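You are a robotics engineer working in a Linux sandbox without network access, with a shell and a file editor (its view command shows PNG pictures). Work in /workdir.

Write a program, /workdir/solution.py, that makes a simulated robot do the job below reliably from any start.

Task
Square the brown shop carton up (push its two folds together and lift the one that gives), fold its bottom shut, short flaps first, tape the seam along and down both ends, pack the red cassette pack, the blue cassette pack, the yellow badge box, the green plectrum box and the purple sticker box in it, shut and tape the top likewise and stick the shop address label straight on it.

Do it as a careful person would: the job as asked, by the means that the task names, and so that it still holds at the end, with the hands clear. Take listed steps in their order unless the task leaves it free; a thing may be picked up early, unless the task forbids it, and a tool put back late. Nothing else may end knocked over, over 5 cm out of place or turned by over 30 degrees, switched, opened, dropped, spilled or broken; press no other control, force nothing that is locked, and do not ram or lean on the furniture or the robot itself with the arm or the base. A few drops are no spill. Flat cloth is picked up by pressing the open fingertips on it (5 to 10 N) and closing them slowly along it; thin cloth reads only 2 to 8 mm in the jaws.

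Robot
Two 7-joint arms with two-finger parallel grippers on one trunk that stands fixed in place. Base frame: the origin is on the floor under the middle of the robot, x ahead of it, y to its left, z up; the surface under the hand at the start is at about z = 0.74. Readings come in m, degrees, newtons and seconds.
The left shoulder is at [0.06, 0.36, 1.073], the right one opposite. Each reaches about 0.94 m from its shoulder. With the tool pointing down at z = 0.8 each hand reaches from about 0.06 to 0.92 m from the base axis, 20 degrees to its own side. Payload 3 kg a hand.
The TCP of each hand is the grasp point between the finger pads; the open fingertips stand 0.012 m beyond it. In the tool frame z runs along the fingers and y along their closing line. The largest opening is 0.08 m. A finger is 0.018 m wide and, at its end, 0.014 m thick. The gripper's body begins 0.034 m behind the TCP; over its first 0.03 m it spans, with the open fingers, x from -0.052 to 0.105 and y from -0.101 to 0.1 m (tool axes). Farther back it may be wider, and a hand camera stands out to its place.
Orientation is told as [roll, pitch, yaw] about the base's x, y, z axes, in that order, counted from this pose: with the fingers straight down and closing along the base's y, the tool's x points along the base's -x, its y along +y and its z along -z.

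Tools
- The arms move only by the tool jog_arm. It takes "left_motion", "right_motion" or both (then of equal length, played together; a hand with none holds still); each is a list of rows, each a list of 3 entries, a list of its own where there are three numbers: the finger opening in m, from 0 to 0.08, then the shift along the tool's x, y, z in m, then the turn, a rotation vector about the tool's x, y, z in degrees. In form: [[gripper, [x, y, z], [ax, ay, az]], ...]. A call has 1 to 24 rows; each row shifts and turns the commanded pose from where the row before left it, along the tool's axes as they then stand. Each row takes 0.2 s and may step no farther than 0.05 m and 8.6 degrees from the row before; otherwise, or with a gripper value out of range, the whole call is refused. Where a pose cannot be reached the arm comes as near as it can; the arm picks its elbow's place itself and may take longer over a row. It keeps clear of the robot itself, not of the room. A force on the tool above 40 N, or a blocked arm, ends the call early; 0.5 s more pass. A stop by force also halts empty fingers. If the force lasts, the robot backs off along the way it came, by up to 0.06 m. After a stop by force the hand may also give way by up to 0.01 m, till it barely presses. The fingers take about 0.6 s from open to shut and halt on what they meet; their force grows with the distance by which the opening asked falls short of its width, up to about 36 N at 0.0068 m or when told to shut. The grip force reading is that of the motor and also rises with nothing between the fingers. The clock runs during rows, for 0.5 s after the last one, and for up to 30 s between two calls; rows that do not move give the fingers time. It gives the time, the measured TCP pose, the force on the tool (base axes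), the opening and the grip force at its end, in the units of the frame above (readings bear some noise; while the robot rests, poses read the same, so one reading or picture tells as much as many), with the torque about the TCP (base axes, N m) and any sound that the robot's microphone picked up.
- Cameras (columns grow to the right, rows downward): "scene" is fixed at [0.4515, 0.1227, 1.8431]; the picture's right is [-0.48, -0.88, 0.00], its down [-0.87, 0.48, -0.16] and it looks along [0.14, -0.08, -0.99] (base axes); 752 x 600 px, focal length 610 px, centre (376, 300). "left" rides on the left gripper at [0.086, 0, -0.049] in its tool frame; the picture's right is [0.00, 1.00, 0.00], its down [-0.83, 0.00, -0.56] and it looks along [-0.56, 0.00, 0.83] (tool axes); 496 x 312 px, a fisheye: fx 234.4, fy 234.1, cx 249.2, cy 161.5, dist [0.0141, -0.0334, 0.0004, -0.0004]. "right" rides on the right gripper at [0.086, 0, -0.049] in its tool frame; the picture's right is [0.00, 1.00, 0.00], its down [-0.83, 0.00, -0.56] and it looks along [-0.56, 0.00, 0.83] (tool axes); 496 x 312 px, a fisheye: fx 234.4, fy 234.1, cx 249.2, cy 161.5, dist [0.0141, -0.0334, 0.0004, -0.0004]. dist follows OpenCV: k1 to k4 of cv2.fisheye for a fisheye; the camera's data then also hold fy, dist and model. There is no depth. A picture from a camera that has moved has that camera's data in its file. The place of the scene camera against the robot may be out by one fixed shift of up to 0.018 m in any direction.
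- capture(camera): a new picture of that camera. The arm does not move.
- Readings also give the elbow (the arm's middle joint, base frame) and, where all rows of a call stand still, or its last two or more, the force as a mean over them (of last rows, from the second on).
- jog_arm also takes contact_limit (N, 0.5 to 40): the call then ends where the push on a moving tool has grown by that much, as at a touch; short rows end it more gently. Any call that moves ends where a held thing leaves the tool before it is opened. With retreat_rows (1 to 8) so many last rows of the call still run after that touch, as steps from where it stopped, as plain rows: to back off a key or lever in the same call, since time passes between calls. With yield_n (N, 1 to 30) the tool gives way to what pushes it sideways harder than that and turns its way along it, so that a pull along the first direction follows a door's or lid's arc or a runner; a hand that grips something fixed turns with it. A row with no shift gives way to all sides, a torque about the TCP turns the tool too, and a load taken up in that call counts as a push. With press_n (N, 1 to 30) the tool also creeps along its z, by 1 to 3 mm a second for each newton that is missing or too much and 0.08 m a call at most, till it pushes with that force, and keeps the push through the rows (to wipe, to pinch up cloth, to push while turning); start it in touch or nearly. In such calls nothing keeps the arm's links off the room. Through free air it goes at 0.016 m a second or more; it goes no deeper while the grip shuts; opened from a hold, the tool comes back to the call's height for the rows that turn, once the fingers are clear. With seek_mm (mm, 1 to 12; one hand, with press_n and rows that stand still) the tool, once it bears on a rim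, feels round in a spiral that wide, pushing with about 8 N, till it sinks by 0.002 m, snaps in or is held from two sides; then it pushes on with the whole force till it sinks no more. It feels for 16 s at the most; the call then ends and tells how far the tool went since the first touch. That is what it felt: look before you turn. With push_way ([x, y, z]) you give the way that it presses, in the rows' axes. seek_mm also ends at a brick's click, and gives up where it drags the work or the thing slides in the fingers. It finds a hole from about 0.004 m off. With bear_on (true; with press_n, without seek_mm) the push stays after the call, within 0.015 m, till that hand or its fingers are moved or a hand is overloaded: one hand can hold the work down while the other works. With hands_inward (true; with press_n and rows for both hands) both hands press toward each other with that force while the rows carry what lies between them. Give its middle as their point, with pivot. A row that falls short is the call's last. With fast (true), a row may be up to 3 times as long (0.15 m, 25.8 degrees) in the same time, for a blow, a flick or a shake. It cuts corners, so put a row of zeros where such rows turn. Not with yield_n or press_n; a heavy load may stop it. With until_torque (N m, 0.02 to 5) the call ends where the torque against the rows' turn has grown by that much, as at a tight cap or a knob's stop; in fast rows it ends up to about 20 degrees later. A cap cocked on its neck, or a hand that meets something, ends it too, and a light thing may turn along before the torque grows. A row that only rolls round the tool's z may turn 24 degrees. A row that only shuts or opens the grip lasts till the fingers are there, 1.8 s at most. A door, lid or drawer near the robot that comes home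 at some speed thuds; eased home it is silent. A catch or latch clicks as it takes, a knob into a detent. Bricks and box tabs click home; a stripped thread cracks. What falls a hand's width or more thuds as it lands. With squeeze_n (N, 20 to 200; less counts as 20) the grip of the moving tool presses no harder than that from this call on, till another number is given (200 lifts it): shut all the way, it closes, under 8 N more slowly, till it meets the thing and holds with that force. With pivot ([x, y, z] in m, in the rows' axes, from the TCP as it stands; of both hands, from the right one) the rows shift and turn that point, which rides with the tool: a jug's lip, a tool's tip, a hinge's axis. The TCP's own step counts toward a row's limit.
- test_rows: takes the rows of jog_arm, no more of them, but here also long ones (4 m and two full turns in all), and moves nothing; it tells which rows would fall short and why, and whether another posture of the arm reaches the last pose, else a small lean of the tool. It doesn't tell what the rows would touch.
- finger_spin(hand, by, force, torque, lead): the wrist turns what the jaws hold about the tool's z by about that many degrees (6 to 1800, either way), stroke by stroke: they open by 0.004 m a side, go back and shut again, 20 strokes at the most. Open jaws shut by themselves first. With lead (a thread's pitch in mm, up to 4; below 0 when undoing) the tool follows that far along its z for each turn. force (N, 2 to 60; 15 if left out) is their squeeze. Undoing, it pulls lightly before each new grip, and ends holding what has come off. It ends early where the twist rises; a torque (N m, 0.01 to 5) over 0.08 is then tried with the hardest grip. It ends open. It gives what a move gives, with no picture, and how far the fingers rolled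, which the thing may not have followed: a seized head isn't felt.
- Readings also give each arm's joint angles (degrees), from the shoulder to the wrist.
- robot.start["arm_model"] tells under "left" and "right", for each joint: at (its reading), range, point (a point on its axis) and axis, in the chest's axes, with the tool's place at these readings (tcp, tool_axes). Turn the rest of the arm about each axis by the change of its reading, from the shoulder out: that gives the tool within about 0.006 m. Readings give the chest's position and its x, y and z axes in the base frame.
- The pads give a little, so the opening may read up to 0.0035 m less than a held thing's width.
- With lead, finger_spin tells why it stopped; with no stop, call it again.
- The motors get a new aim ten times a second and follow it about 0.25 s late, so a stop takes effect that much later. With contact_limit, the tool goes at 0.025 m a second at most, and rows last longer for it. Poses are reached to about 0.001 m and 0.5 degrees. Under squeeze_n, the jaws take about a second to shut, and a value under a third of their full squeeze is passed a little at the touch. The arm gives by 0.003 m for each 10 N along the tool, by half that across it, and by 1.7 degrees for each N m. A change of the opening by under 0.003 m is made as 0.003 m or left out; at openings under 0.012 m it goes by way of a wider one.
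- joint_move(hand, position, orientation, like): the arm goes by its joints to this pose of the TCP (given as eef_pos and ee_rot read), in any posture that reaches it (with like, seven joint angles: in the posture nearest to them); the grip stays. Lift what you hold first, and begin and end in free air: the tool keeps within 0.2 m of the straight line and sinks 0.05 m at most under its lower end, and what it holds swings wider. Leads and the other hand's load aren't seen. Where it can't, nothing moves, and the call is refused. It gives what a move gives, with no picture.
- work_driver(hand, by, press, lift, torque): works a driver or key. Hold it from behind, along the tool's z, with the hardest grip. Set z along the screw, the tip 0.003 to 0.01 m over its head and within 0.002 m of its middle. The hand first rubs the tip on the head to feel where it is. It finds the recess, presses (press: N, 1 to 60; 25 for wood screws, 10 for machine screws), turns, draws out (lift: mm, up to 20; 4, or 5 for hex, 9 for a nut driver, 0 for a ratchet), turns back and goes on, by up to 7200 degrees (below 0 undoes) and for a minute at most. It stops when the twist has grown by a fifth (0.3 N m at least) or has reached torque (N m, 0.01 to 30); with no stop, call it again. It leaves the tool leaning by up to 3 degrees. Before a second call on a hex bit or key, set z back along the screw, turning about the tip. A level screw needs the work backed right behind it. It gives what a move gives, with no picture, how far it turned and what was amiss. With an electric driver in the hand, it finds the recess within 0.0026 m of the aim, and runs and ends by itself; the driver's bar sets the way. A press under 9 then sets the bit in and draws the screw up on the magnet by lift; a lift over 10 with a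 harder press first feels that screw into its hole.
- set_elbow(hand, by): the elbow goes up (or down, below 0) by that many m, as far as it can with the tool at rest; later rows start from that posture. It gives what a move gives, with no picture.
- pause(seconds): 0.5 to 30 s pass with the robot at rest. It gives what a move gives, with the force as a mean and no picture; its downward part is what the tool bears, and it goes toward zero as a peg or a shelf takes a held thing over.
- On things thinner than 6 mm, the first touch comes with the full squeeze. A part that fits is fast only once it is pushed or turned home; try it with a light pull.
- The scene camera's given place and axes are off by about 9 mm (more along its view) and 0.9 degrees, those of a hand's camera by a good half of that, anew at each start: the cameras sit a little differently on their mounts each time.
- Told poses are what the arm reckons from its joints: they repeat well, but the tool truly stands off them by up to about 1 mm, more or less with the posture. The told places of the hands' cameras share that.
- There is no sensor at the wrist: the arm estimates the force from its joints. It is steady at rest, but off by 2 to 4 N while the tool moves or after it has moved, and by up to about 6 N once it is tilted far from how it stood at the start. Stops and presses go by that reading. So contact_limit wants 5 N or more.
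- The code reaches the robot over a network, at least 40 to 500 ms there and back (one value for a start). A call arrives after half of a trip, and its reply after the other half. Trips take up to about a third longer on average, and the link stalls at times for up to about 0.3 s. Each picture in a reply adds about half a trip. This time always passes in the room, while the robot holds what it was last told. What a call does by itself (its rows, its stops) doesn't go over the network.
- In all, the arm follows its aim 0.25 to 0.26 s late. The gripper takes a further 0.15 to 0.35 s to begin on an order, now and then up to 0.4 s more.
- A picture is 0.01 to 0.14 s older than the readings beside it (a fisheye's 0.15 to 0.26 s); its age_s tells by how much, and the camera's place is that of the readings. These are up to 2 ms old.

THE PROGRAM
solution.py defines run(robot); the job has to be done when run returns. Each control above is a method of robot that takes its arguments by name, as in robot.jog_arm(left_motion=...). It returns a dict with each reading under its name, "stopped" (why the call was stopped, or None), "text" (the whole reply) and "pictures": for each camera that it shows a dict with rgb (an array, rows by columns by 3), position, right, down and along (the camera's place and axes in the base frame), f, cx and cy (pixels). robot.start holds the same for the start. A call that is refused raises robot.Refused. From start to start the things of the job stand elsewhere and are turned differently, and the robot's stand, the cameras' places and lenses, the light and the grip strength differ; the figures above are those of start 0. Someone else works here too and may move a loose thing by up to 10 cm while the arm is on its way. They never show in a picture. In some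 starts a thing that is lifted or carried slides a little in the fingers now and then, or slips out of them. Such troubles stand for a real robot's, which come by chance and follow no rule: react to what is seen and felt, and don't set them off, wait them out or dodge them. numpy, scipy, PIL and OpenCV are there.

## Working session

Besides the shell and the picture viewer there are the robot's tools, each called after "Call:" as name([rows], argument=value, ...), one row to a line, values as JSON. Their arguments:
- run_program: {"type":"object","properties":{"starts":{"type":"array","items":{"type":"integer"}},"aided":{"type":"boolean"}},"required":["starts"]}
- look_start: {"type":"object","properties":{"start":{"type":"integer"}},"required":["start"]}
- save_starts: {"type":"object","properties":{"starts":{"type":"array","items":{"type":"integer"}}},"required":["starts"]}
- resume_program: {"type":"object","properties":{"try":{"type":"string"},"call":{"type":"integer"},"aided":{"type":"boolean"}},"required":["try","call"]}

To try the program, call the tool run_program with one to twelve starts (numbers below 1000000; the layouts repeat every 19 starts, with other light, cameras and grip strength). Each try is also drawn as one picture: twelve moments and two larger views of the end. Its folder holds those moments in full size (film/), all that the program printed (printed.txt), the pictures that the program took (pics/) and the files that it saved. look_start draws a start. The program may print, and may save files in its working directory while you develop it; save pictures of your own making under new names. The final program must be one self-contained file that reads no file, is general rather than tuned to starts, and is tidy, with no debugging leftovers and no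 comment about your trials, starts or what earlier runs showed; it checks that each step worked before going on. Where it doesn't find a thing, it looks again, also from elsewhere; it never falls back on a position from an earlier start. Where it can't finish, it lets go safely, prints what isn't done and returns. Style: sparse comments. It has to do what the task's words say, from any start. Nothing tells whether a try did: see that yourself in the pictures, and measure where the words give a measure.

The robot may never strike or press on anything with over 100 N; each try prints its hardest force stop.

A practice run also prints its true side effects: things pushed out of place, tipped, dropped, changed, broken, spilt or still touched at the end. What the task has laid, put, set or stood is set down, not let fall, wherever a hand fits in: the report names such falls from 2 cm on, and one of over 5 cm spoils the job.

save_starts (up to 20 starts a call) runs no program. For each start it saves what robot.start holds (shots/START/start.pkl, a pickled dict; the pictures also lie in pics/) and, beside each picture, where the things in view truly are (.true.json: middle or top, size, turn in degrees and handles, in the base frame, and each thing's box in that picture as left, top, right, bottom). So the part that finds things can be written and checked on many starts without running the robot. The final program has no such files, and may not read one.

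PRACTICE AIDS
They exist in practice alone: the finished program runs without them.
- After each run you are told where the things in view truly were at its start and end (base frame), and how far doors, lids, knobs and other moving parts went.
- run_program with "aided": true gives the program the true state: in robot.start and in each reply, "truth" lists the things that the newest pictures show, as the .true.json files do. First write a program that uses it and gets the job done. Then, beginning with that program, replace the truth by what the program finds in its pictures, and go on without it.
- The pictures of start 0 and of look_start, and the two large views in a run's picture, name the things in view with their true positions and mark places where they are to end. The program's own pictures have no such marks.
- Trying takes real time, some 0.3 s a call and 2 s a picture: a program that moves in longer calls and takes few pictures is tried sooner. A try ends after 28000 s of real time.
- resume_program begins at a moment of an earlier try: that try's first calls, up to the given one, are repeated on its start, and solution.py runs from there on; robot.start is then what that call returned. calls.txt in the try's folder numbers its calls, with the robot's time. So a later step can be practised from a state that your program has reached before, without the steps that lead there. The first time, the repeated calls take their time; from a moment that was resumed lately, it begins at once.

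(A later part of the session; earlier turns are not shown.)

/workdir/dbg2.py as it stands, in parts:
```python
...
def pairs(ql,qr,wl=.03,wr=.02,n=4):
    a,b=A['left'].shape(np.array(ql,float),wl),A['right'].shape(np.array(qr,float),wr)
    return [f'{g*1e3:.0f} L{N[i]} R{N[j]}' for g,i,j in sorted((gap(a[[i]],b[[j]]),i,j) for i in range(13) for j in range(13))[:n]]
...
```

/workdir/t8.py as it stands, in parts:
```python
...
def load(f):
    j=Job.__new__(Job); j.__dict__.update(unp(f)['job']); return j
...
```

View /workdir/v/a.png

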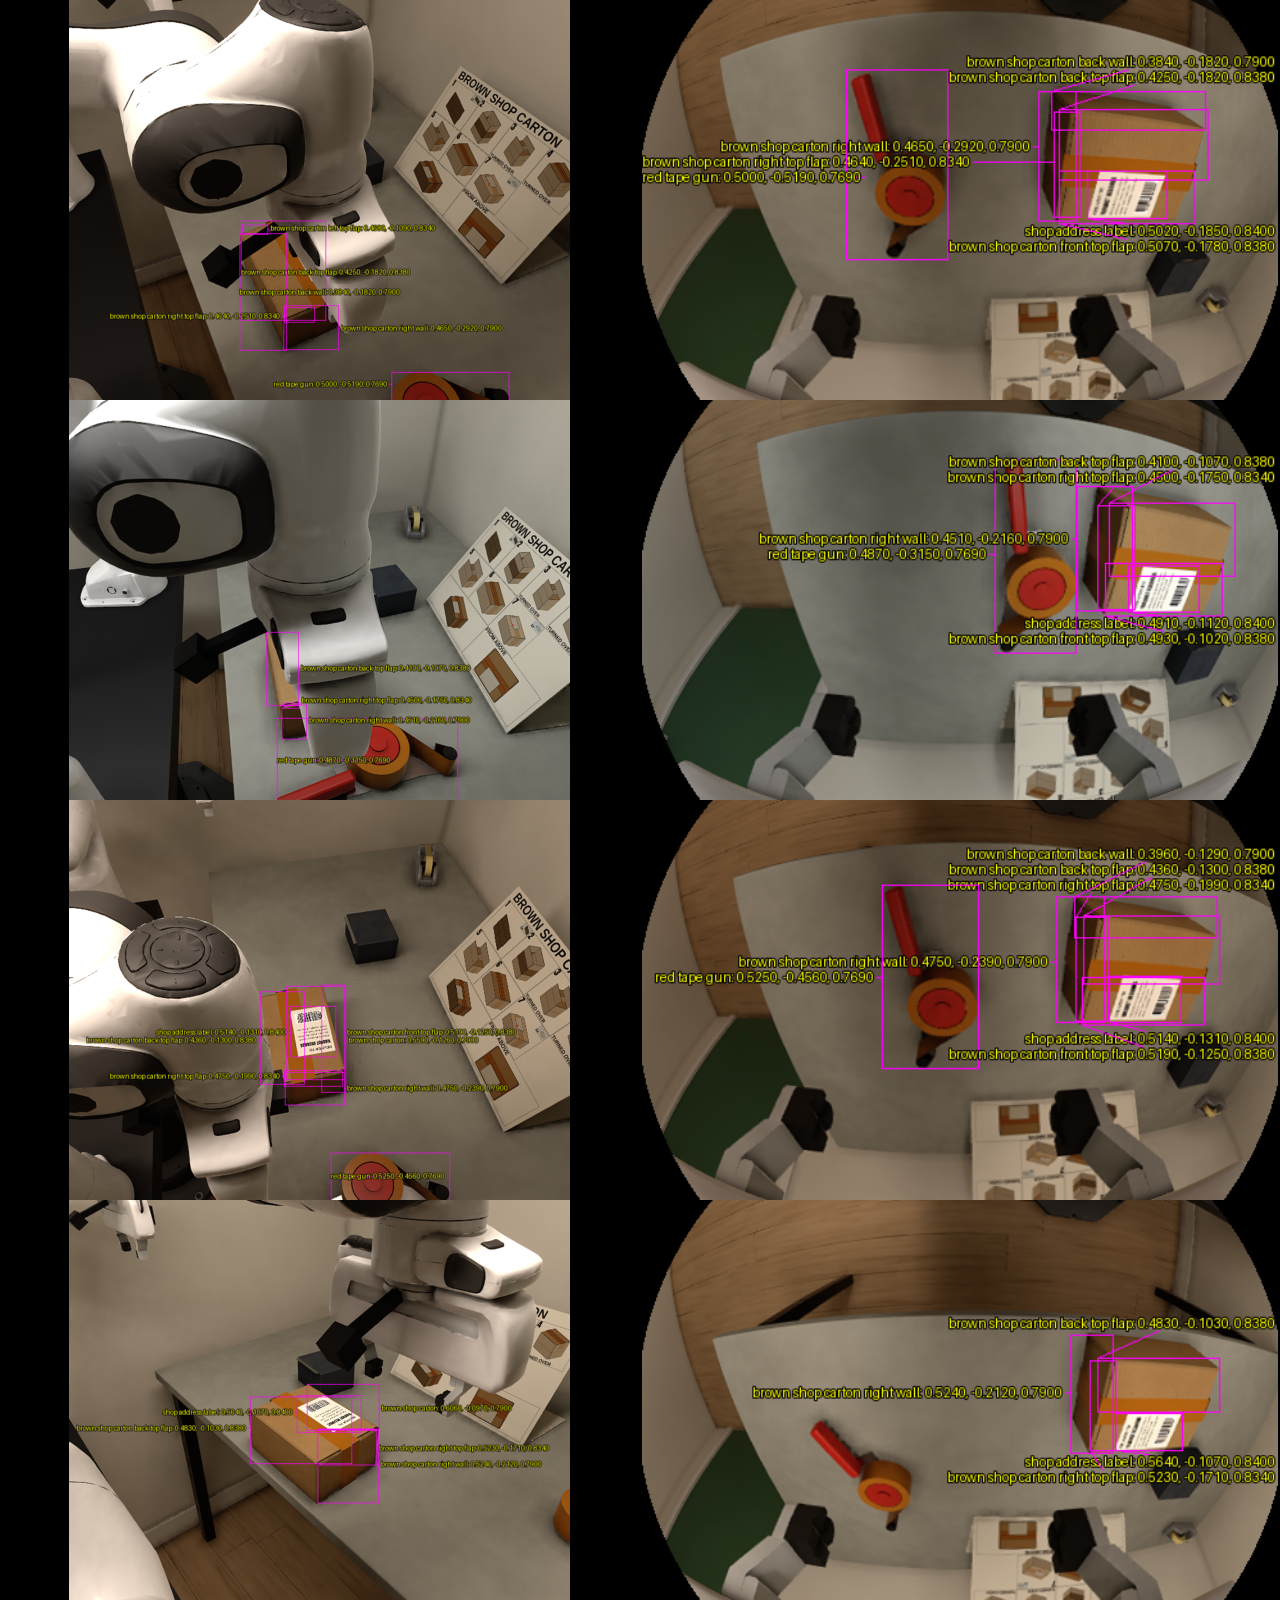

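```bash
cd /workdir; ls runs/122_start50/pics | head -8; cat runs/122_start50/pics/$(ls runs/122_start50/pics | grep json | sed -n 20p) | head -c 600; echo; grep -v -E "s (jog_arm|joint_move|pause|capture)$" runs/122_start50/calls.txt | head; cat src/j_gun.py | sed -n 1,135p; sed -n '/def tape(/,$p' src/k_tape.py
```

```text
000_left.json
000_left.png
000_right.json
000_right.png
000_scene.json
000_scene.png
002_left.json
002_left.png
{"position": [0.499, 0.1062, 0.8206], "right": [0.0809, 0.9968, 0.0007], "down": [0.825, -0.0674, 0.5612], "along": [0.5594, -0.0448, -0.8278], "f": 234.4, "cx": 249.2, "cy": 161.5, "fy": 234.1, "dist": [0.0141, -0.0334, 0.0004, -0.0004], "model": "fisheye", "age_s": 0.217}
from i_flaps import *
# ---------------------------------------------------------------- handling the tape gun

# The hand leans toward the handle's end, so that its camera backs the handle.
GUN_HOLD = DOWN @ turn(Y, -18)
HANDLE_WIDTH = 0.022


def handle_pose(gun, up=0.0):
    axes = turn(Z, gun.pose[2])
    return gun.foot + axes @ GUN_GRIP + up * Z, axes @ GUN_HOLD


def hanging_pose(gun, side, angle, pitch=0.0):
    """The hand at the handle's end, raised by `angle` about the gun's nose."""
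    ahead = heading(gun.pose[2])
    end = gun.part(vec(-0.172, -0.026, 0.026 if gun.fall else 0.029)[None, None])[0, 0]
    return end + 0.29 * ((1 - cos(angle)) * ahead + sin(angle) * Z), turn(cross(ahead, Z), pitch) @ aim(-Z, side * ahead)


class GunHandler(Packer):
    """Takes the tape gun up and lays it back, and rights it if it has fallen."""

    def __init__(self, robot):
        super().__init__(robot)
        self.gun_grasp = self.gun_home = self.gun_rest = None

    def check_gun(self):
        if abs(self.rig.width("right") - HANDLE_WIDTH) > 0.005:
            raise Setback("the tape gun is not in the fingers")

    def take_gun(self, lift=0.05):
        rig = self.rig
        for _ in range(5):
            if self.gun.fall:
                self.locate_gun()
            gun = self.gun
            above = handle_pose(gun, 0.17)[0] - 0.03 * heading(gun.pose[2]), turn(Z, gun.pose[2]) @ DOWN, 0.08
            self.travel("right", above, "down", then=[handle_pose(gun)])
            rig.pause(0.5)
            seen = self.find_gun([self.view("right")])
            if not seen:
                self.locate_gun()
                continue
            self.gun = seen
            if norm(wrap(seen.pose - gun.pose) / (0.015, 0.015, 10)) < 1:
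                break
        else:
            raise Setback("the tape gun is not where it was seen")
        rig.move("right", (*handle_pose(self.gun, 0.05), 0.045), step=0.02, dwell=2)
        if rig.move("right", handle_pose(self.gun), step=0.01, contact_limit=12):
            raise Setback("the fingers met something above the tape gun's handle")
        rig.move("right", (*handle_pose(self.gun), 0.0), dwell=9, squeeze_n=FULL_GRIP)
        self.gun_grasp = -GUN_HOLD.T @ GUN_GRIP, GUN_HOLD.T
        self.take("right", "gun", placed(GUN_BODY, *self.gun_grasp))
        self.check_gun()
        self.gun_home, self.gun_rest = self.gun_home or self.gun, self.gun_rest or self.gun
        rig.shift("right", 0.015 * Z, step=0.005, dwell=2)
        self.check_gun()
        rig.move("right", handle_pose(self.gun, lift), step=0.012)
        self.check_gun()

    def return_gun(self):
        self.travel("right", handle_pose(self.gun_rest, 0.05), "down", then=[handle_pose(self.gun_rest)])
        self.lay_gun()

    def move_gun_aside(self):
        """Sets the gun down farther to the right for the time being, if it lies where the hands will work."""
        def aside(by):
            return replace(self.gun, pose=self.gun.pose - (0, by, 0))

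        if gap(self.gun.body, self.keep_free) < 0.01:
            self.take_gun(0.02)
            others = self.obstacles()[2:]
            self.gun_rest = max(map(aside, np.arange(0.04, 0.25, 0.02)),
                                key=lambda gun: min(gap(gun.body, self.keep_free), gap(gun.body, others), 0.04))
            self.rig.move("right", handle_pose(self.gun_rest, 0.02), step=0.015)
            self.lay_gun()

    def lay_gun(self):
        rig, self.gun = self.rig, self.gun_rest
        self.check_gun()
        rig.move("right", handle_pose(self.gun, 0.02), step=0.01)
        rig.move("right", handle_pose(self.gun, -0.003), step=0.005, contact_limit=10)
        self.release_gun()

    def release_gun(self):
        self.rig.fingers("right", 0.045)
        self.gun_grasp = None
        self.leave("right")
        self.rig.move("right", backed(self.rig.told["right"], 0.03), step=0.01)
        self.rig.shift("right", 0.09 * Z, step=0.02)

    def put_gun_away(self):
        """After a setback: returns the gun, or looks for it if it has left the fingers."""
        try:
            self.check_gun()
        except Setback:
            self.gun_grasp = None
            self.leave("right")
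            self.rig.fingers("right", 0.06)
            self.gun = self.search(self.find_any_gun, HANDS[::-1])
            return
        self.home("left")
        self.return_gun()

    def stow_gun(self):
        """Brings the gun back to its place if it has come to lie elsewhere."""
        if self.gun.fall or norm(wrap(self.gun.pose - self.gun_rest.pose) / (0.02, 0.02, 12)) > 1:
            self.take_gun()
            self.return_gun()

    def find_any_gun(self, views):
        return self.find_gun(views) or self.find_fallen_gun(views)

    def locate_gun(self):
        """Finds the gun, and rights it until it lies on its plate."""
        for _ in range(4):
            self.gun = self.search(self.find_any_gun, HANDS[::-1])
            if self.gun.fall:
                self.inspect_gun()
            if not self.gun.fall:
                return
            if self.gun.fall[0] == 180:
                self.turn_gun_over()
            else:
                self.tip_gun()
        raise Setback("the tape gun does not come to lie on its plate")

    def within_reach(self, point):
        """The nearest place over which the right hand can stand high up."""
        out = at_height(point - self.rig.arms["right"].points[1], 0)
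        return point - unit(out) * max(0, norm(out) - 0.62)

    def inspect_gun(self):
    def tape(self):
        self.bring_within_reach()
        self.take_gun()
        ready, *then = self.gun_way(self.carton)[1]
        self.travel("right", ready, "gun", then=then, enough=0.3)
        self.check_gun()
        self.see_carton(["left"])
        self.pinch_seam()
        self.run_tape()
        self.home("left")
        self.rig.move("right", [lifted(ready, 0.08), ready], step=0.025)
        self.return_gun()

    def taped(self, views):
        """Whether the views from both ends show tape along the seam and down the end walls."""
        carton = self.carton
        spots = [(WALL, LID - 0.01), (WALL, LID - 0.03), *((along, LID) for along in np.arange(0, 0.11, 0.02))]
        return all(tape_contrast(view, carton.centre + SIDE[hand] * along * carton.u + height * Z, carton.v) > 0.07
                   for hand, view in zip(HANDS, views) for along, height in spots)

    def seal(self):
        if min(self.carton.flaps[2:]) < 75 or not self.taped(self.see_flaps(90)):
            self.shut()
            if self.carton.roll == UPRIGHT:
                self.gun_rest = self.gun_home
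            self.tape()
            if not self.taped(self.see_flaps(90)):
                raise Setback("the strip of tape is not whole")
        self.carton.flaps[:] = 90
        self.carton.sealed = True
        self.stow_gun()
```

```bash
cd /workdir; cat > ver.py <<'E'
import sys,glob,json,cv2,numpy as np,os
rows=[]
for d in sorted(glob.glob(f'/workdir/runs/{sys.argv[1]}_*')):
    P={}
    for f in glob.glob(d+'/pics/*_*.json'):
        n,h=os.path.basename(f)[:-5].split('_')
        if h!='scene' and int(n)>0: P[int(n)]=(h,json.load(open(f)),f[:-4]+'png')
    ns=sorted(P); pairs=[(a,b) for a,b in zip(ns,ns[1:]) if b-a==1 and P[a][0]=='left' and P[b][0]=='right']
    z=lambda p:P[p[0]][1]['position'][2]
    top=pairs[-1]; bottom=[p for p in pairs if abs(z(p)-z(top)-0.07)<0.006 and abs(P[p[0]][1]['along'][2]-P[top[0]][1]['along'][2])<.05][-1]
    def four(n):
        hsv=cv2.cvtColor(cv2.imread(P[n][2]),cv2.COLOR_BGR2HSV); H,S,V=[hsv[...,i].astype(int) for i in range(3)]; ok=(S>90)&(V>30)
        return min((ok&((H<6)|(H>172))).sum(),(ok&(H>100)&(H<122)).sum(),4*((S>60)&(V>25)&(H>125)&(H<165)).sum())
    single=[n for n in ns if n>bottom[1] and not any(n in p for p in pairs) and four(n)>600]
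    ims=[]
    for n in (*bottom,single[-1],*top):
        im=cv2.imread(P[n][2]).astype(float); im=np.clip(im*min(2.2,115/np.median(im[60:250,120:380])),0,255).astype(np.uint8)[:270,88:408].copy()
        cv2.putText(im,f'{d[-3:]} {n}',(3,14),0,.5,(0,255,255),1); ims.append(im)
    rows.append(np.hstack(ims))
cv2.imwrite('/workdir/v/a.png',np.vstack(rows))
E
python3 ver.py 122
```

```text
(no output)
```

View /workdir/v/a.png

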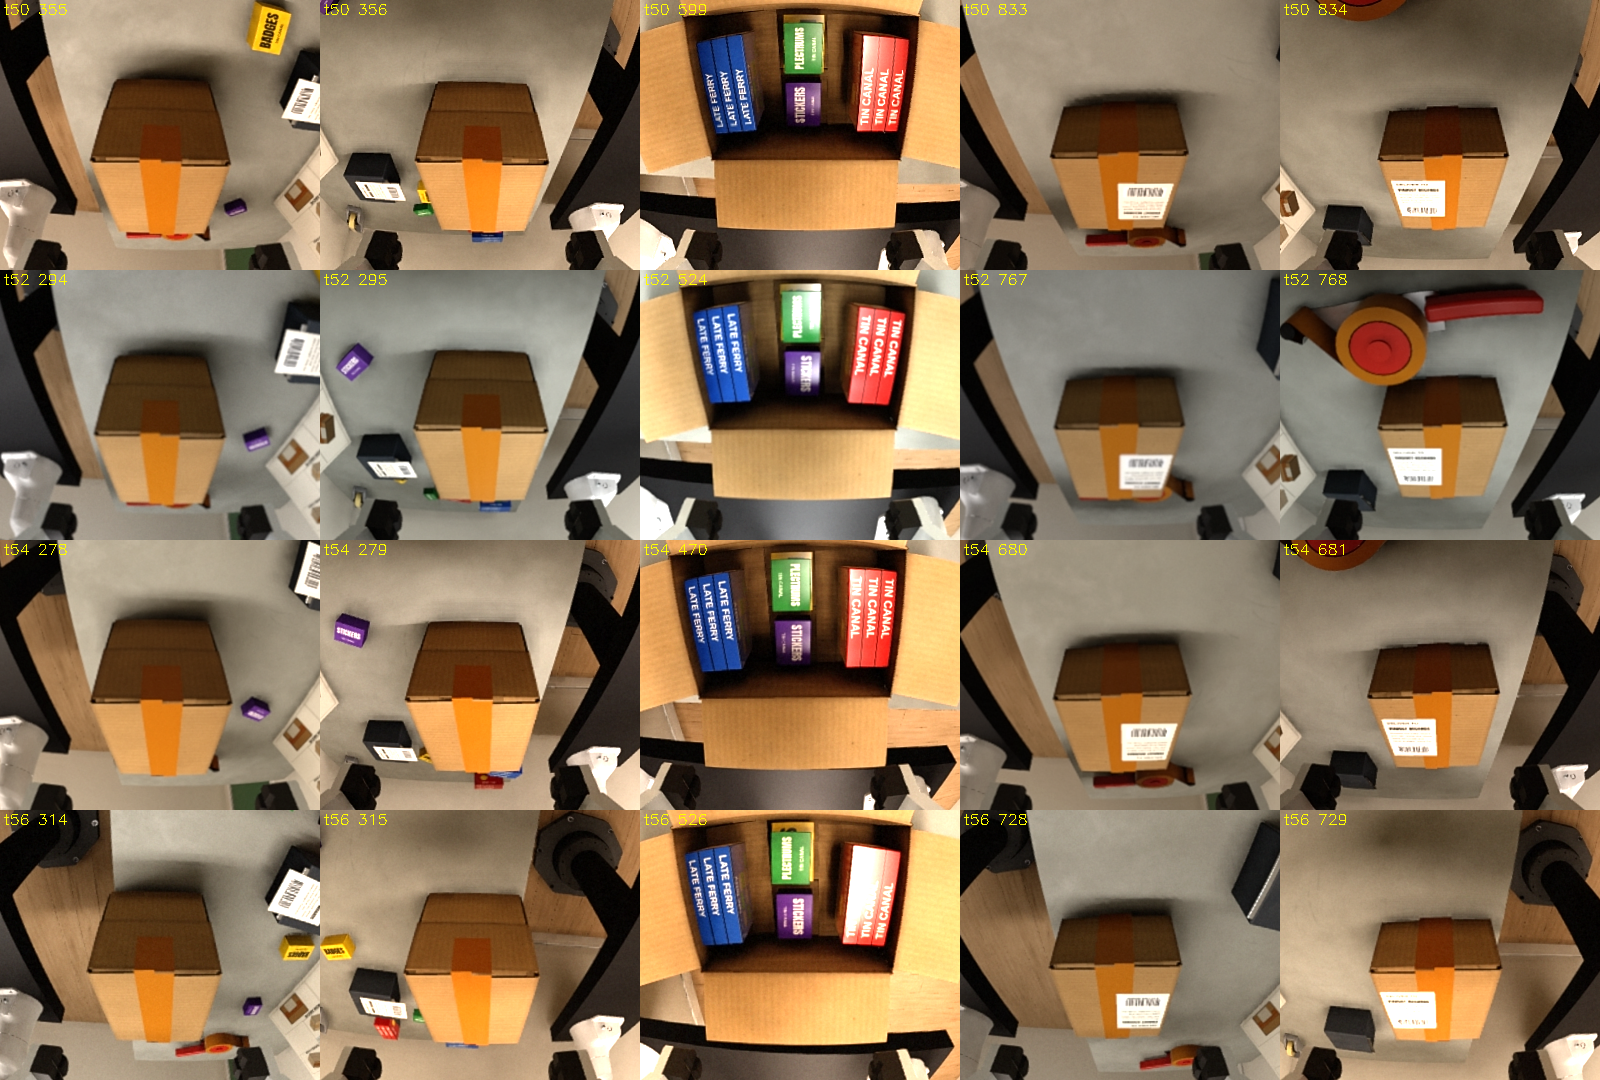

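Call:
run_program(starts=[58,59,68,66,62,70])

```text
start 58: the program ran to its end; ended at 1281 s after 639 calls; force stops 0; side effects: none; picture: runs/123_start58/film.png
truly, at the start (base frame, m): brown shop carton middle [0.45, -0.009, 0.742], turned -59.0 degrees; red cassette pack middle [0.579, 0.213, 0.775], turned -7.0 degrees; brown shop carton inside top [0.414, -0.031, 0.823], turned -59.0 degrees; blue cassette pack middle [0.419, 0.218, 0.775], turned 87.0 degrees; yellow badge box middle [0.735, -0.008, 0.757], turned -152.0 degrees; green plectrum box middle [0.434, 0.377, 0.753], turned 168.0 degrees; purple sticker box middle [0.787, -0.199, 0.755], turned -92.0 degrees; shop address label middle [0.738, 0.177, 0.815], turned -106.0 degrees; brown shop carton back top flap middle [0.609, -0.1, 0.751], turned to 0.0 degrees (shut 90.0, open 0.0); brown shop carton back wall middle [0.533, -0.146, 0.751], turned to 178.0 degrees (shut 90.0, open 0.0); brown shop carton right top flap middle [0.621, -0.128, 0.745], turned to -0.0 degrees (shut 90.0, open 0.0); brown shop carton right wall middle [0.548, -0.172, 0.745], turned to 2.0 degrees (shut 90.0, open 0.0); brown shop carton back bottom flap middle [0.456, -0.192, 0.751], turned to 0.0 degrees (shut 90.0, open 0.0); brown shop carton right bottom flap middle [0.475, -0.216, 0.745], turned to -0.0 degrees (shut 90.0, open 0.0); brown shop carton front top flap middle [0.526, 0.037, 0.742], turned to 0.0 degrees (shut 90.0, open 0.0); brown shop carton left top flap middle [0.508, 0.06, 0.748], turned to 0.0 degrees (shut 90.0, open 0.0)
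truly, at the end (base frame, m): brown shop carton middle [0.567, -0.051, 0.79], turned -88.0 degrees; shop address label middle [0.524, -0.063, 0.84], turned -179.0 degrees; brown shop carton right top flap middle [0.486, -0.127, 0.834], turned to 89.9 degrees (shut 90.0, open 0.0); brown shop carton right wall middle [0.489, -0.168, 0.79], turned to 88.0 degrees (shut 90.0, open 0.0); brown shop carton left top flap middle [0.484, 0.015, 0.834], turned to 89.9 degrees (shut 90.0, open 0.0); brown shop carton left wall middle [0.482, 0.056, 0.79], turned to 88.0 degrees (shut 90.0, open 0.0)
truly, parts that move: brown shop carton back top flap turns from 90 (shut) to 0 (open) degrees: 0 at the start, -111.3 to 90.3 on the way, 90.2 at the end; brown shop carton back wall turns from 90 (shut) to 0 (open) degrees: 178 at the start, 45 to 178 on the way, 92 at the end; brown shop carton right top flap turns from 90 (shut) to 0 (open) degrees: -0 at the start, -125.2 to 92.5 on the way, 89.9 at the end; brown shop carton right wall turns from 90 (shut) to 0 (open) degrees: 2 at the start, 2 to 135 on the way, 88 at the end; brown shop carton back bottom flap turns from 90 (shut) to 0 (open) degrees: 0 at the start, 0 to 90.3 on the way, 90 at the end; brown shop carton right bottom flap turns from 90 (shut) to 0 (open) degrees: -0 at the start, -0 to 92.6 on the way, 89.7 at the end; brown shop carton front top flap turns from 90 (shut) to 0 (open) degrees: 0 at the start, -110.8 to 90.3 on the way, 90.2 at the end; brown shop carton left top flap turns from 90 (shut) to 0 (open) degrees: 0 at the start, -124.7 to 91.8 on the way, 89.9 at the end
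The carton is packed, taped and labelled.

start 59: the program ran to its end; ended at 1415 s after 656 calls; force stops 1, the hardest at 40 N; side effects: none; picture: runs/123_start59/film.png
truly, at the start (base frame, m): red cassette pack middle [0.571, 0.247, 0.775], turned 91.0 degrees; brown shop carton inside top [0.581, 0.037, 0.823], turned -115.0 degrees; blue cassette pack middle [0.515, 0.424, 0.775], turned 138.0 degrees; yellow badge box middle [0.667, 0.306, 0.757], turned -167.0 degrees; green plectrum box middle [0.711, 0.411, 0.753], turned -137.0 degrees; purple sticker box middle [0.816, -0.082, 0.755], turned -161.0 degrees; shop address label middle [0.798, 0.208, 0.815], turned -127.0 degrees; brown shop carton back bottom flap middle [0.471, -0.088, 0.751], turned to 0.0 degrees (shut 90.0, open 0.0); brown shop carton right bottom flap middle [0.462, -0.117, 0.745], turned to -0.0 degrees (shut 90.0, open 0.0); brown shop carton back wall middle [0.552, -0.125, 0.751], turned to 178.0 degrees (shut 90.0, open 0.0); brown shop carton right wall middle [0.54, -0.153, 0.745], turned to 2.0 degrees (shut 90.0, open 0.0); brown shop carton front bottom flap middle [0.538, 0.057, 0.742], turned to 0.0 degrees (shut 90.0, open 0.0); brown shop carton back top flap middle [0.633, -0.163, 0.751], turned to 0.0 degrees (shut 90.0, open 0.0); brown shop carton left bottom flap middle [0.554, 0.083, 0.748], turned to 0.0 degrees (shut 90.0, open 0.0); brown shop carton right top flap middle [0.617, -0.188, 0.745], turned to -0.0 degrees (shut 90.0, open 0.0); brown shop carton left wall middle [0.631, 0.047, 0.748], turned to 2.0 degrees (shut 90.0, open 0.0)
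truly, at the end (base frame, m): brown shop carton middle [0.611, -0.055, 0.79], turned -89.0 degrees; shop address label middle [0.567, -0.063, 0.84], turned -179.0 degrees; brown shop carton right top flap middle [0.53, -0.131, 0.834], turned to 89.9 degrees (shut 90.0, open 0.0); brown shop carton right wall middle [0.532, -0.171, 0.79], turned to 88.0 degrees (shut 90.0, open 0.0); brown shop carton left top flap middle [0.529, 0.012, 0.834], turned to 89.9 degrees (shut 90.0, open 0.0); brown shop carton left wall middle [0.527, 0.052, 0.79], turned to 88.0 degrees (shut 90.0, open 0.0)
truly, parts that move: brown shop carton back bottom flap turns from 90 (shut) to 0 (open) degrees: 0 at the start, -2.7 to 90.3 on the way, 90 at the end; brown shop carton right bottom flap turns from 90 (shut) to 0 (open) degrees: -0 at the start, -0 to 92.9 on the way, 89.7 at the end; brown shop carton back wall turns from 90 (shut) to 0 (open) degrees: 178 at the start, 45 to 178 on the way, 92 at the end; brown shop carton right wall turns from 90 (shut) to 0 (open) degrees: 2 at the start, 2 to 135 on the way, 88 at the end; brown shop carton front bottom flap turns from 90 (shut) to 0 (open) degrees: 0 at the start, -3.1 to 90.3 on the way, 90 at the end; brown shop carton back top flap turns from 90 (shut) to 0 (open) degrees: 0 at the start, -111 to 90.3 on the way, 90.2 at the end; brown shop carton left bottom flap turns from 90 (shut) to 0 (open) degrees: 0 at the start, 0 to 92.4 on the way, 89.7 at the end; brown shop carton right top flap turns from 90 (shut) to 0 (open) degrees: -0 at the start, -125.3 to 92.2 on the way, 89.9 at the end
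tape its bottom: stopped in row 12 (left hand): the force on the tool passed its limit at 40 N (the readings are from after the stop); the commanded pose is now the measured one
tape its top: stopped (right hand): the held thing left the tool; the commanded pose is now the measured one
tape its top: stopped (right hand): the held thing left the tool; the commanded pose is now the measured one
The carton is packed, taped and labelled.

start 68: the program ran to its end; ended at 1355 s after 661 calls; force stops 0; side effects: none; picture: runs/123_start68/film.png
truly, at the start (base frame, m): red cassette pack middle [0.506, 0.281, 0.775], turned -19.0 degrees; brown shop carton inside top [0.572, -0.131, 0.823], turned -109.0 degrees; blue cassette pack middle [0.507, 0.161, 0.775], turned -96.0 degrees; yellow badge box middle [0.623, 0.077, 0.757], turned 86.0 degrees; green plectrum box middle [0.818, 0.186, 0.753], turned -168.0 degrees; purple sticker box middle [0.795, -0.343, 0.755], turned 75.0 degrees; shop address label middle [0.846, 0.026, 0.815], turned -61.0 degrees; brown shop carton back wall middle [0.56, -0.295, 0.751], turned to 178.0 degrees (shut 90.0, open 0.0); brown shop carton right wall middle [0.55, -0.324, 0.745], turned to 2.0 degrees (shut 90.0, open 0.0); brown shop carton back bottom flap middle [0.476, -0.267, 0.751], turned to 0.0 degrees (shut 90.0, open 0.0); brown shop carton right bottom flap middle [0.47, -0.296, 0.745], turned to -0.0 degrees (shut 90.0, open 0.0); brown shop carton back top flap middle [0.644, -0.324, 0.751], turned to 0.0 degrees (shut 90.0, open 0.0); brown shop carton right top flap middle [0.631, -0.352, 0.745], turned to -0.0 degrees (shut 90.0, open 0.0); brown shop carton front bottom flap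 middle [0.528, -0.115, 0.742], turned to 0.0 degrees (shut 90.0, open 0.0); brown shop carton left wall middle [0.622, -0.116, 0.748], turned to 2.0 degrees (shut 90.0, open 0.0); brown shop carton front top flap middle [0.696, -0.173, 0.742], turned to 0.0 degrees (shut 90.0, open 0.0)
truly, at the end (base frame, m): brown shop carton middle [0.588, -0.174, 0.79], turned -93.0 degrees; shop address label middle [0.544, -0.167, 0.84], turned -3.0 degrees; brown shop carton right top flap middle [0.501, -0.243, 0.834], turned to 89.9 degrees (shut 90.0, open 0.0); brown shop carton right wall middle [0.5, -0.283, 0.79], turned to 88.2 degrees (shut 90.0, open 0.0); brown shop carton back top flap middle [0.465, -0.172, 0.838], turned to 90.2 degrees (shut 90.0, open 0.0); brown shop carton front top flap middle [0.547, -0.172, 0.838], turned to 90.2 degrees (shut 90.0, open 0.0); brown shop carton back wall middle [0.424, -0.169, 0.79], turned to 91.8 degrees (shut 90.0, open 0.0); brown shop carton left top flap middle [0.511, -0.101, 0.834], turned to 89.9 degrees (shut 90.0, open 0.0)
truly, parts that move: brown shop carton back wall turns from 90 (shut) to 0 (open) degrees: 178 at the start, 45 to 178 on the way, 91.8 at the end; brown shop carton right wall turns from 90 (shut) to 0 (open) degrees: 2 at the start, 2 to 135 on the way, 88.2 at the end; brown shop carton back bottom flap turns from 90 (shut) to 0 (open) degrees: 0 at the start, 0 to 90.3 on the way, 90 at the end; brown shop carton right bottom flap turns from 90 (shut) to 0 (open) degrees: -0 at the start, -0 to 92.6 on the way, 89.7 at the end; brown shop carton back top flap turns from 90 (shut) to 0 (open) degrees: 0 at the start, -111.4 to 90.3 on the way, 90.2 at the end; brown shop carton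 right top flap turns from 90 (shut) to 0 (open) degrees: -0 at the start, -125.3 to 92.7 on the way, 89.9 at the end; brown shop carton front bottom flap turns from 90 (shut) to 0 (open) degrees: 0 at the start, 0 to 90 on the way, 90 at the end; brown shop carton left wall turns from 90 (shut) to 0 (open) degrees: 2 at the start, 2 to 135 on the way, 88.2 at the end
The carton is packed, taped and labelled.

start 66: the program ran to its end; ended at 1600 s after 678 calls; force stops 0; side effects: none; picture: runs/123_start66/film.png
truly, at the start (base frame, m): brown shop carton middle [0.607, -0.193, 0.742], turned -71.0 degrees; red cassette pack middle [0.485, 0.038, 0.775], turned 177.0 degrees; brown shop carton inside top [0.567, -0.206, 0.823], turned -71.0 degrees; blue cassette pack middle [0.508, 0.239, 0.775], turned 126.0 degrees; yellow badge box middle [0.617, 0.172, 0.757], turned 170.0 degrees; green plectrum box middle [0.37, -0.001, 0.753], turned 73.0 degrees; purple sticker box middle [0.769, -0.086, 0.755], turned 1.0 degrees; shop address label middle [0.72, 0.031, 0.815], turned -91.0 degrees; label feeder middle [0.746, 0.03, 0.777], turned -91.0 degrees; brown shop carton left bottom flap middle [0.517, -0.192, 0.748], turned to 0.0 degrees (shut 90.0, open 0.0); brown shop carton front bottom flap middle [0.523, -0.221, 0.742], turned to 0.0 degrees (shut 90.0, open 0.0); brown shop carton left wall middle [0.597, -0.164, 0.748], turned to 2.0 degrees (shut 90.0, open 0.0); brown shop carton back bottom flap middle [0.574, -0.373, 0.751], turned to 0.0 degrees (shut 90.0, open 0.0); brown shop carton back wall middle [0.658, -0.344, 0.751], turned to 178.0 degrees (shut 90.0, open 0.0); brown shop carton right bottom flap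 middle [0.587, -0.4, 0.745], turned to -0.0 degrees (shut 90.0, open 0.0); brown shop carton left top flap middle [0.678, -0.137, 0.748], turned to 0.0 degrees (shut 90.0, open 0.0)
truly, at the end (base frame, m): brown shop carton middle [0.566, -0.225, 0.79], turned -90.0 degrees; shop address label middle [0.523, -0.236, 0.84], turned -180.0 degrees; brown shop carton right top flap middle [0.483, -0.299, 0.834], turned to 89.9 degrees (shut 90.0, open 0.0); brown shop carton back top flap middle [0.443, -0.231, 0.838], turned to 90.2 degrees (shut 90.0, open 0.0); brown shop carton right wall middle [0.484, -0.34, 0.79], turned to 88.0 degrees (shut 90.0, open 0.0); brown shop carton front top flap middle [0.525, -0.225, 0.838], turned to 90.2 degrees (shut 90.0, open 0.0); brown shop carton back wall middle [0.402, -0.231, 0.79], turned to 92.0 degrees (shut 90.0, open 0.0); brown shop carton left top flap middle [0.485, -0.157, 0.834], turned to 89.9 degrees (shut 90.0, open 0.0)
truly, parts that move: brown shop carton left bottom flap turns from 90 (shut) to 0 (open) degrees: 0 at the start, 0 to 92.3 on the way, 89.7 at the end; brown shop carton front bottom flap turns from 90 (shut) to 0 (open) degrees: 0 at the start, -3.8 to 90.3 on the way, 90 at the end; brown shop carton left wall turns from 90 (shut) to 0 (open) degrees: 2 at the start, 2 to 135 on the way, 88 at the end; brown shop carton back bottom flap turns from 90 (shut) to 0 (open) degrees: 0 at the start, -3.3 to 90.3 on the way, 90 at the end; brown shop carton back wall turns from 90 (shut) to 0 (open) degrees: 178 at the start, 45 to 178 on the way, 92 at the end; brown shop carton right bottom flap turns from 90 (shut) to 0 (open) degrees: -0 at the start, -0 to 93.4 on the way, 89.7 at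 the end; brown shop carton left top flap turns from 90 (shut) to 0 (open) degrees: 0 at the start, -125.6 to 91.2 on the way, 89.9 at the end; brown shop carton front top flap turns from 90 (shut) to 0 (open) degrees: 0 at the start, -111.5 to 90.3 on the way, 90.2 at the end
The carton is packed, taped and labelled.

start 62: the program ran to its end; ended at 1397 s after 735 calls; force stops 0; side effects: none; picture: runs/123_start62/film.png
truly, at the start (base frame, m): brown shop carton middle [0.481, -0.12, 0.742], turned -101.0 degrees; red cassette pack middle [0.44, 0.095, 0.775], turned 75.0 degrees; brown shop carton inside top [0.44, -0.112, 0.823], turned -101.0 degrees; blue cassette pack middle [0.574, 0.16, 0.775], turned 84.0 degrees; yellow badge box middle [0.71, 0.223, 0.757], turned -173.0 degrees; green plectrum box middle [0.684, -0.098, 0.753], turned 129.0 degrees; purple sticker box middle [0.776, -0.09, 0.755], turned -23.0 degrees; shop address label middle [0.718, 0.058, 0.815], turned -103.0 degrees; label feeder middle [0.744, 0.052, 0.777], turned -103.0 degrees; brown shop carton back wall middle [0.452, -0.277, 0.751], turned to 178.0 degrees (shut 90.0, open 0.0); brown shop carton right wall middle [0.446, -0.306, 0.745], turned to 2.0 degrees (shut 90.0, open 0.0); brown shop carton back top flap middle [0.539, -0.293, 0.751], turned to 0.0 degrees (shut 90.0, open 0.0); brown shop carton back bottom flap middle [0.364, -0.26, 0.751], turned to 0.0 degrees (shut 90.0, open 0.0); brown shop carton right top flap middle [0.529, -0.322, 0.745], turned to -0.0 degrees (shut 90.0, open 0.0); brown shop carton right bottom flap middle [0.362, -0.29, 0.745], turned to -0.0 degrees (shut 90.0, open 0.0); brown shop carton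 left wall middle [0.487, -0.09, 0.748], turned to 2.0 degrees (shut 90.0, open 0.0)
truly, at the end (base frame, m): brown shop carton middle [0.544, -0.274, 0.79], turned -92.0 degrees; shop address label middle [0.718, 0.058, 0.815], turned -103.0 degrees; brown shop carton left top flap middle [0.465, -0.203, 0.834], turned to 89.9 degrees (shut 90.0, open 0.0); brown shop carton right top flap middle [0.458, -0.345, 0.834], turned to 89.9 degrees (shut 90.0, open 0.0); brown shop carton right wall middle [0.458, -0.386, 0.79], turned to 88.0 degrees (shut 90.0, open 0.0); brown shop carton left wall middle [0.465, -0.162, 0.79], turned to 88.0 degrees (shut 90.0, open 0.0); red tape gun middle [0.526, -0.596, 0.769], turned 22.0 degrees; brown shop carton front top flap middle [0.503, -0.273, 0.838], turned to 90.2 degrees (shut 90.0, open 0.0); brown shop carton back top flap middle [0.421, -0.275, 0.838], turned to 90.2 degrees (shut 90.0, open 0.0); brown shop carton back wall middle [0.38, -0.274, 0.79], turned to 92.0 degrees (shut 90.0, open 0.0); label feeder middle [0.744, 0.052, 0.777], turned -103.0 degrees
truly, parts that move: brown shop carton back wall turns from 90 (shut) to 0 (open) degrees: 178 at the start, 45 to 178 on the way, 92 at the end; brown shop carton right wall turns from 90 (shut) to 0 (open) degrees: 2 at the start, 2 to 135 on the way, 88 at the end; brown shop carton back top flap turns from 90 (shut) to 0 (open) degrees: 0 at the start, -110.7 to 90.3 on the way, 90.2 at the end; brown shop carton back bottom flap turns from 90 (shut) to 0 (open) degrees: 0 at the start, 0 to 90.3 on the way, 90 at the end; brown shop carton right top flap turns from 90 (shut) to 0 (open) degrees: -0 at the start, -125.5 to 92.4 on the way, 89.9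 at the end; brown shop carton right bottom flap turns from 90 (shut) to 0 (open) degrees: -0 at the start, -0 to 91.6 on the way, 89.7 at the end; brown shop carton left wall turns from 90 (shut) to 0 (open) degrees: 2 at the start, 2 to 135 on the way, 88 at the end; brown shop carton front top flap turns from 90 (shut) to 0 (open) degrees: 0 at the start, -111.3 to 90.3 on the way, 90.2 at the end
stick the label on: the label is not seen on the carton
stick the label on: the label is not seen on the carton
stick the label on: the label is not seen on the carton
stick the label on: the label is not seen on the carton
stick the label on: the label is not seen on the carton
Not done: stick the label on; clear the hands.

start 70: the program ran to its end; ended at 1289 s after 668 calls; force stops 0; side effects: none; picture: runs/123_start70/film.png
truly, at the start (base frame, m): brown shop carton middle [0.598, -0.051, 0.742], turned -81.0 degrees; red cassette pack middle [0.615, 0.167, 0.775], turned 114.0 degrees; brown shop carton inside top [0.556, -0.057, 0.823], turned -81.0 degrees; blue cassette pack middle [0.587, 0.389, 0.775], turned 82.0 degrees; yellow badge box middle [0.82, 0.008, 0.757], turned 50.0 degrees; green plectrum box middle [0.774, 0.293, 0.753], turned 145.0 degrees; purple sticker box middle [0.897, -0.288, 0.755], turned 70.0 degrees; shop address label middle [0.838, 0.134, 0.815], turned -91.0 degrees; brown shop carton back wall middle [0.622, -0.209, 0.751], turned to 178.0 degrees (shut 90.0, open 0.0); brown shop carton right wall middle [0.627, -0.239, 0.745], turned to 2.0 degrees (shut 90.0, open 0.0); brown shop carton back top flap middle [0.71, -0.195, 0.751], turned to 0.0 degrees (shut 90.0, open 0.0); brown shop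 carton right top flap middle [0.71, -0.226, 0.745], turned to -0.0 degrees (shut 90.0, open 0.0); brown shop carton back bottom flap middle [0.534, -0.222, 0.751], turned to 0.0 degrees (shut 90.0, open 0.0); brown shop carton right bottom flap middle [0.543, -0.252, 0.745], turned to -0.0 degrees (shut 90.0, open 0.0); brown shop carton front top flap middle [0.685, -0.037, 0.742], turned to 0.0 degrees (shut 90.0, open 0.0); brown shop carton left wall middle [0.593, -0.021, 0.748], turned to 2.0 degrees (shut 90.0, open 0.0)
truly, at the end (base frame, m): brown shop carton middle [0.609, -0.136, 0.79], turned -89.0 degrees; shop address label middle [0.57, -0.15, 0.84], turned -179.0 degrees; brown shop carton right top flap middle [0.528, -0.211, 0.834], turned to 89.9 degrees (shut 90.0, open 0.0); brown shop carton right wall middle [0.53, -0.252, 0.79], turned to 88.0 degrees (shut 90.0, open 0.0); brown shop carton back top flap middle [0.486, -0.143, 0.838], turned to 90.2 degrees (shut 90.0, open 0.0); brown shop carton back wall middle [0.446, -0.144, 0.79], turned to 92.0 degrees (shut 90.0, open 0.0); brown shop carton front top flap middle [0.569, -0.137, 0.838], turned to 90.2 degrees (shut 90.0, open 0.0)
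truly, parts that move: brown shop carton back wall turns from 90 (shut) to 0 (open) degrees: 178 at the start, 45 to 178 on the way, 92 at the end; brown shop carton right wall turns from 90 (shut) to 0 (open) degrees: 2 at the start, 2 to 135 on the way, 88 at the end; brown shop carton back top flap turns from 90 (shut) to 0 (open) degrees: 0 at the start, -111.3 to 90.3 on the way, 90.2 at the end; brown shop carton right top flap turns from 90 (shut) to 0 (open) degrees: -0 at the start, -124.5 to 92.1 on the way, 89.9 at the end; brown shop carton back bottom flap turns from 90 (shut) to 0 (open) degrees: 0 at the start, 0 to 90.3 on the way, 90 at the end; brown shop carton right bottom flap turns from 90 (shut) to 0 (open) degrees: -0 at the start, -0 to 92 on the way, 89.7 at the end; brown shop carton front top flap turns from 90 (shut) to 0 (open) degrees: 0 at the start, -111.1 to 90.3 on the way, 90.2 at the end; brown shop carton left wall turns from 90 (shut) to 0 (open) degrees: 2 at the start, 2 to 135 on the way, 88 at the end
The carton is packed, taped and labelled.
```

```bash
cd /workdir; python3 ver.py 123; sed -n '40,$p' src/l_label.py; ls runs/123_start62/pics | grep png | tail -32 | tr '\n' ' '
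```

```text
    """The left hand's open fingers against the left wall of the shut carton."""
    return carton.centre - (WALL + 0.009 + off) * carton.u + (0.03 + up) * Z, aim(-Z, -carton.u), 0.07


class Labeller(Taper):
    """Takes the label from its feeder and sticks it on the far top flap."""

    def __init__(self, robot):
        super().__init__(robot)
        self.label_grasp = None
        self.label_laid = False

    def label_grasps(self, carton):
        """Grasps with which one arm gets from the feeder to the carton in a straight move, and their ease."""
        obstacles = np.concatenate([self.obstacles("carton"), carton.boxes()])
        for hand, side in itertools.product(HANDS, (-1, 1)):
            arm, grasp = self.rig.arms[hand], LabelGrasp(hand, side)
            taking = grasp.taking(self.label)
            if min(gap(hand_shape(*pose, 0.03)[:4], obstacles[2:]) for pose in taking) < 0.008:
                continue
            way = taking + [grasp.laying(carton, *at) for at in ((0.061, 0.19), LAYING[0], LAYING[-1], (0.2, 0.15))]
            for like in np.random.default_rng(0).uniform(0.6 * arm.low, 0.6 * arm.high, (30, 7)) * (0.7, 1, 0.7, 1.3, 1.2, 1, 1.5):
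                q = arm.solve(*way[0], like)
                path = arm.follow(way[1:], q, 13) if q is not None else []
                if len(path) == len(way):
                    ease = min(min(1, arm.slack(q) / 12, gap(arm.links(q), obstacles) / 0.05) for q in path)
                    yield ease, replace(grasp, joints=path[0])

    def plan_label(self):
        """How far the carton has to be pushed out of the hand's way, and the grasp."""
        options = []
        for by in (0.0, 0.04, 0.08, 0.12, 0.16, 0.2):
            carton = self.carton.shifted(by * self.carton.u)
            if by and gap(carton.boxes(), self.obstacles("carton")[2:]) < 0.015:
                break
            options += [(ease - by, by, grasp) for ease, grasp in self.label_grasps(carton) if ease > 0.2]
            if any(worth > 0.9 - by for worth, _, _ in options):
                break
        if not options:
            raise Setback("no hand gets at the label")
        return max(options, key=lambda option: option[0])[1:]

    def push_carton(self, by):
        rig, carton = self.rig, self.carton
        after = carton.shifted(by * carton.u)
        self.home("right")
        self.travel("left", push_pose(carton, 0.015, 0.12), "down", then=[push_pose(carton, 0.015), push_pose(after, 0)])
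        rig.move("left", push_pose(carton, 0.015), step=0.015)
        rig.move("left", push_pose(after, 0), step=0.006, dwell=1)
        self.carton = after
        rig.move("left", [push_pose(after, 0.015), push_pose(after, 0.03, 0.12)], step=0.015)
        self.see_carton()

    def face_label(self):
        """Brings a hand before the label and makes sure of where that is."""
        for sure in (False, True, True, True, True):
            by, grasp = self.plan_label()
            if by:
                self.push_carton(by + 0.005)
                continue
            way, label = grasp.taking(self.label), self.label
            self.home(OTHER[grasp.hand])
            self.travel(grasp.hand, (*way[0], 0.04), grasp.joints, then=way[1:])
            self.rig.pause(0.5)
            seen = self.find_label([self.view(grasp.hand)])
            self.label = seen or (label if sure else self.search(self.find_label))
            self.label.pose[2] = label.pose[2] + wrap(self.label.pose[2] - label.pose[2], 180)
            if (seen or sure) and norm(wrap(self.label.pose - label.pose) / (0.01, 0.01, 8)) < 1:
                return grasp
        raise Setback("the label is not where it was seen")

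    def take_label(self):
        rig, grasp = self.rig, self.face_label()
        hand, (_, at, lift) = grasp.hand, grasp.taking(self.label)
        rig.move(hand, (*backed(at, 0.04), 0.03), step=0.015, dwell=2)
        rig.move(hand, at, step=0.008, dwell=2)
        self.label_grasp = grasp
        rig.move(hand, (*lifted(at, 0.011), 0.0), step=0.002, dwell=4, squeeze_n=SOFT_GRIP)
        rig.move(hand, lifted(at, 0.06), step=0.004)
        rig.move(hand, [lifted(at, 0.1), lift], step=0.008, dwell=3)
        view, shape = self.view(hand), self.label.boxes()
        good, _, seen = Cover([view], shape, "white", 0.02).counts(shape)
        if good > 0.5 * seen:
            self.label_grasp = None
            raise Setback("the label has stayed on its feeder")

    def lay_label(self):
        """Lets the free end touch down, lays the label back from it and presses it on with the other hand."""
        rig, grasp = self.rig, self.label_grasp
        hand, helper = grasp.hand, OTHER[grasp.hand]
        over = grasp.laying(self.carton, 0.061, 0.19)
        rig.move(hand, over, step=0.015, deg=4)
        self.travel(helper, grasp.pressing(self.carton, 0.14, 0.12), "down",
                    then=[grasp.pressing(self.carton, along, 0) for along in (0.035, -0.045)],
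                    beside=rig.sweep(hand, [over, grasp.laying(self.carton, *LAYING[-1])]))
        rig.pause(0.5)
        self.fit_carton([self.view(helper)], [self.carton], np.zeros(9))
        carton = self.carton
        ahead = -SIDE[hand] * carton.u
        way = [grasp.laying(carton, *at) for at in LAYING]
        rig.move(hand, way[0], step=0.012, dwell=3)
        rig.move(hand, way[1], step=0.004, dwell=2)
        rig.move(hand, way[2:], step=0.004, dwell=1)
        rig.move(helper, [grasp.pressing(carton, 0.06, 0.05), grasp.pressing(carton, 0.035, 0.008)], step=0.015)
        rig.move(helper, grasp.pressing(carton, 0.035, -0.002), step=0.003, dwell=2)
        p, R = way[-1]
        rig.fingers(hand, 0.008)
        self.label_grasp, self.label_laid = None, True
        rig.move(hand, [(p - 0.015 * ahead + 0.006 * Z, R), (p - 0.05 * ahead + 0.03 * Z, R)], step=0.004)
        rig.move(hand, (p - 0.12 * ahead + 0.13 * Z, R), step=0.02)
        for along in (0.01, -0.02, -0.045):
            rig.move(helper, [grasp.pressing(carton, at, 0.012) for at in (along + 0.025, along)], step=0.006)
            rig.move(helper, grasp.pressing(carton, along, -0.002), step=0.003, dwell=2)
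        rig.move(helper, [grasp.pressing(carton, -0.045, 0.02), grasp.pressing(carton, 0.1, 0.12)], step=0.015)
        self.home(hand)

    def check_label(self):
        views, carton = self.see_carton(), self.carton
        shape = placed(LABEL, (LID + 0.05 - 0.075) * Z, np.eye(3))
        label, match = find([shape], "white", views, [carton.pose[2] + turned for turned in (0, 30, 60, 90, 120, 150)],
                            lambda thing: norm((thing.foot - carton.centre)[:2]) < 0.1)
        if match < 0.4:
            raise Setback("the label is not seen on the carton")
        if abs(wrap(label.pose[2] - carton.pose[2], 180)) > 8:
            raise Setback("the label is askew")

    def stick_label(self):
        if not self.label_laid:
            if not self.label_grasp:
                self.take_label()
            self.lay_label()
        self.check_label()
596_right.png 611_left.png 662_left.png 663_right.png 678_left.png 679_right.png 689_left.png 704_left.png 705_right.png 714_left.png 721_left.png 727_right.png 753_left.png 754_right.png 758_left.png 759_right.png 763_left.png 764_right.png 768_left.png 769_right.png 773_left.png 774_right.png 778_left.png 779_right.png 783_left.png 784_right.png 788_left.png 789_right.png 793_left.png 794_right.png 798_left.png 799_right.png 
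```

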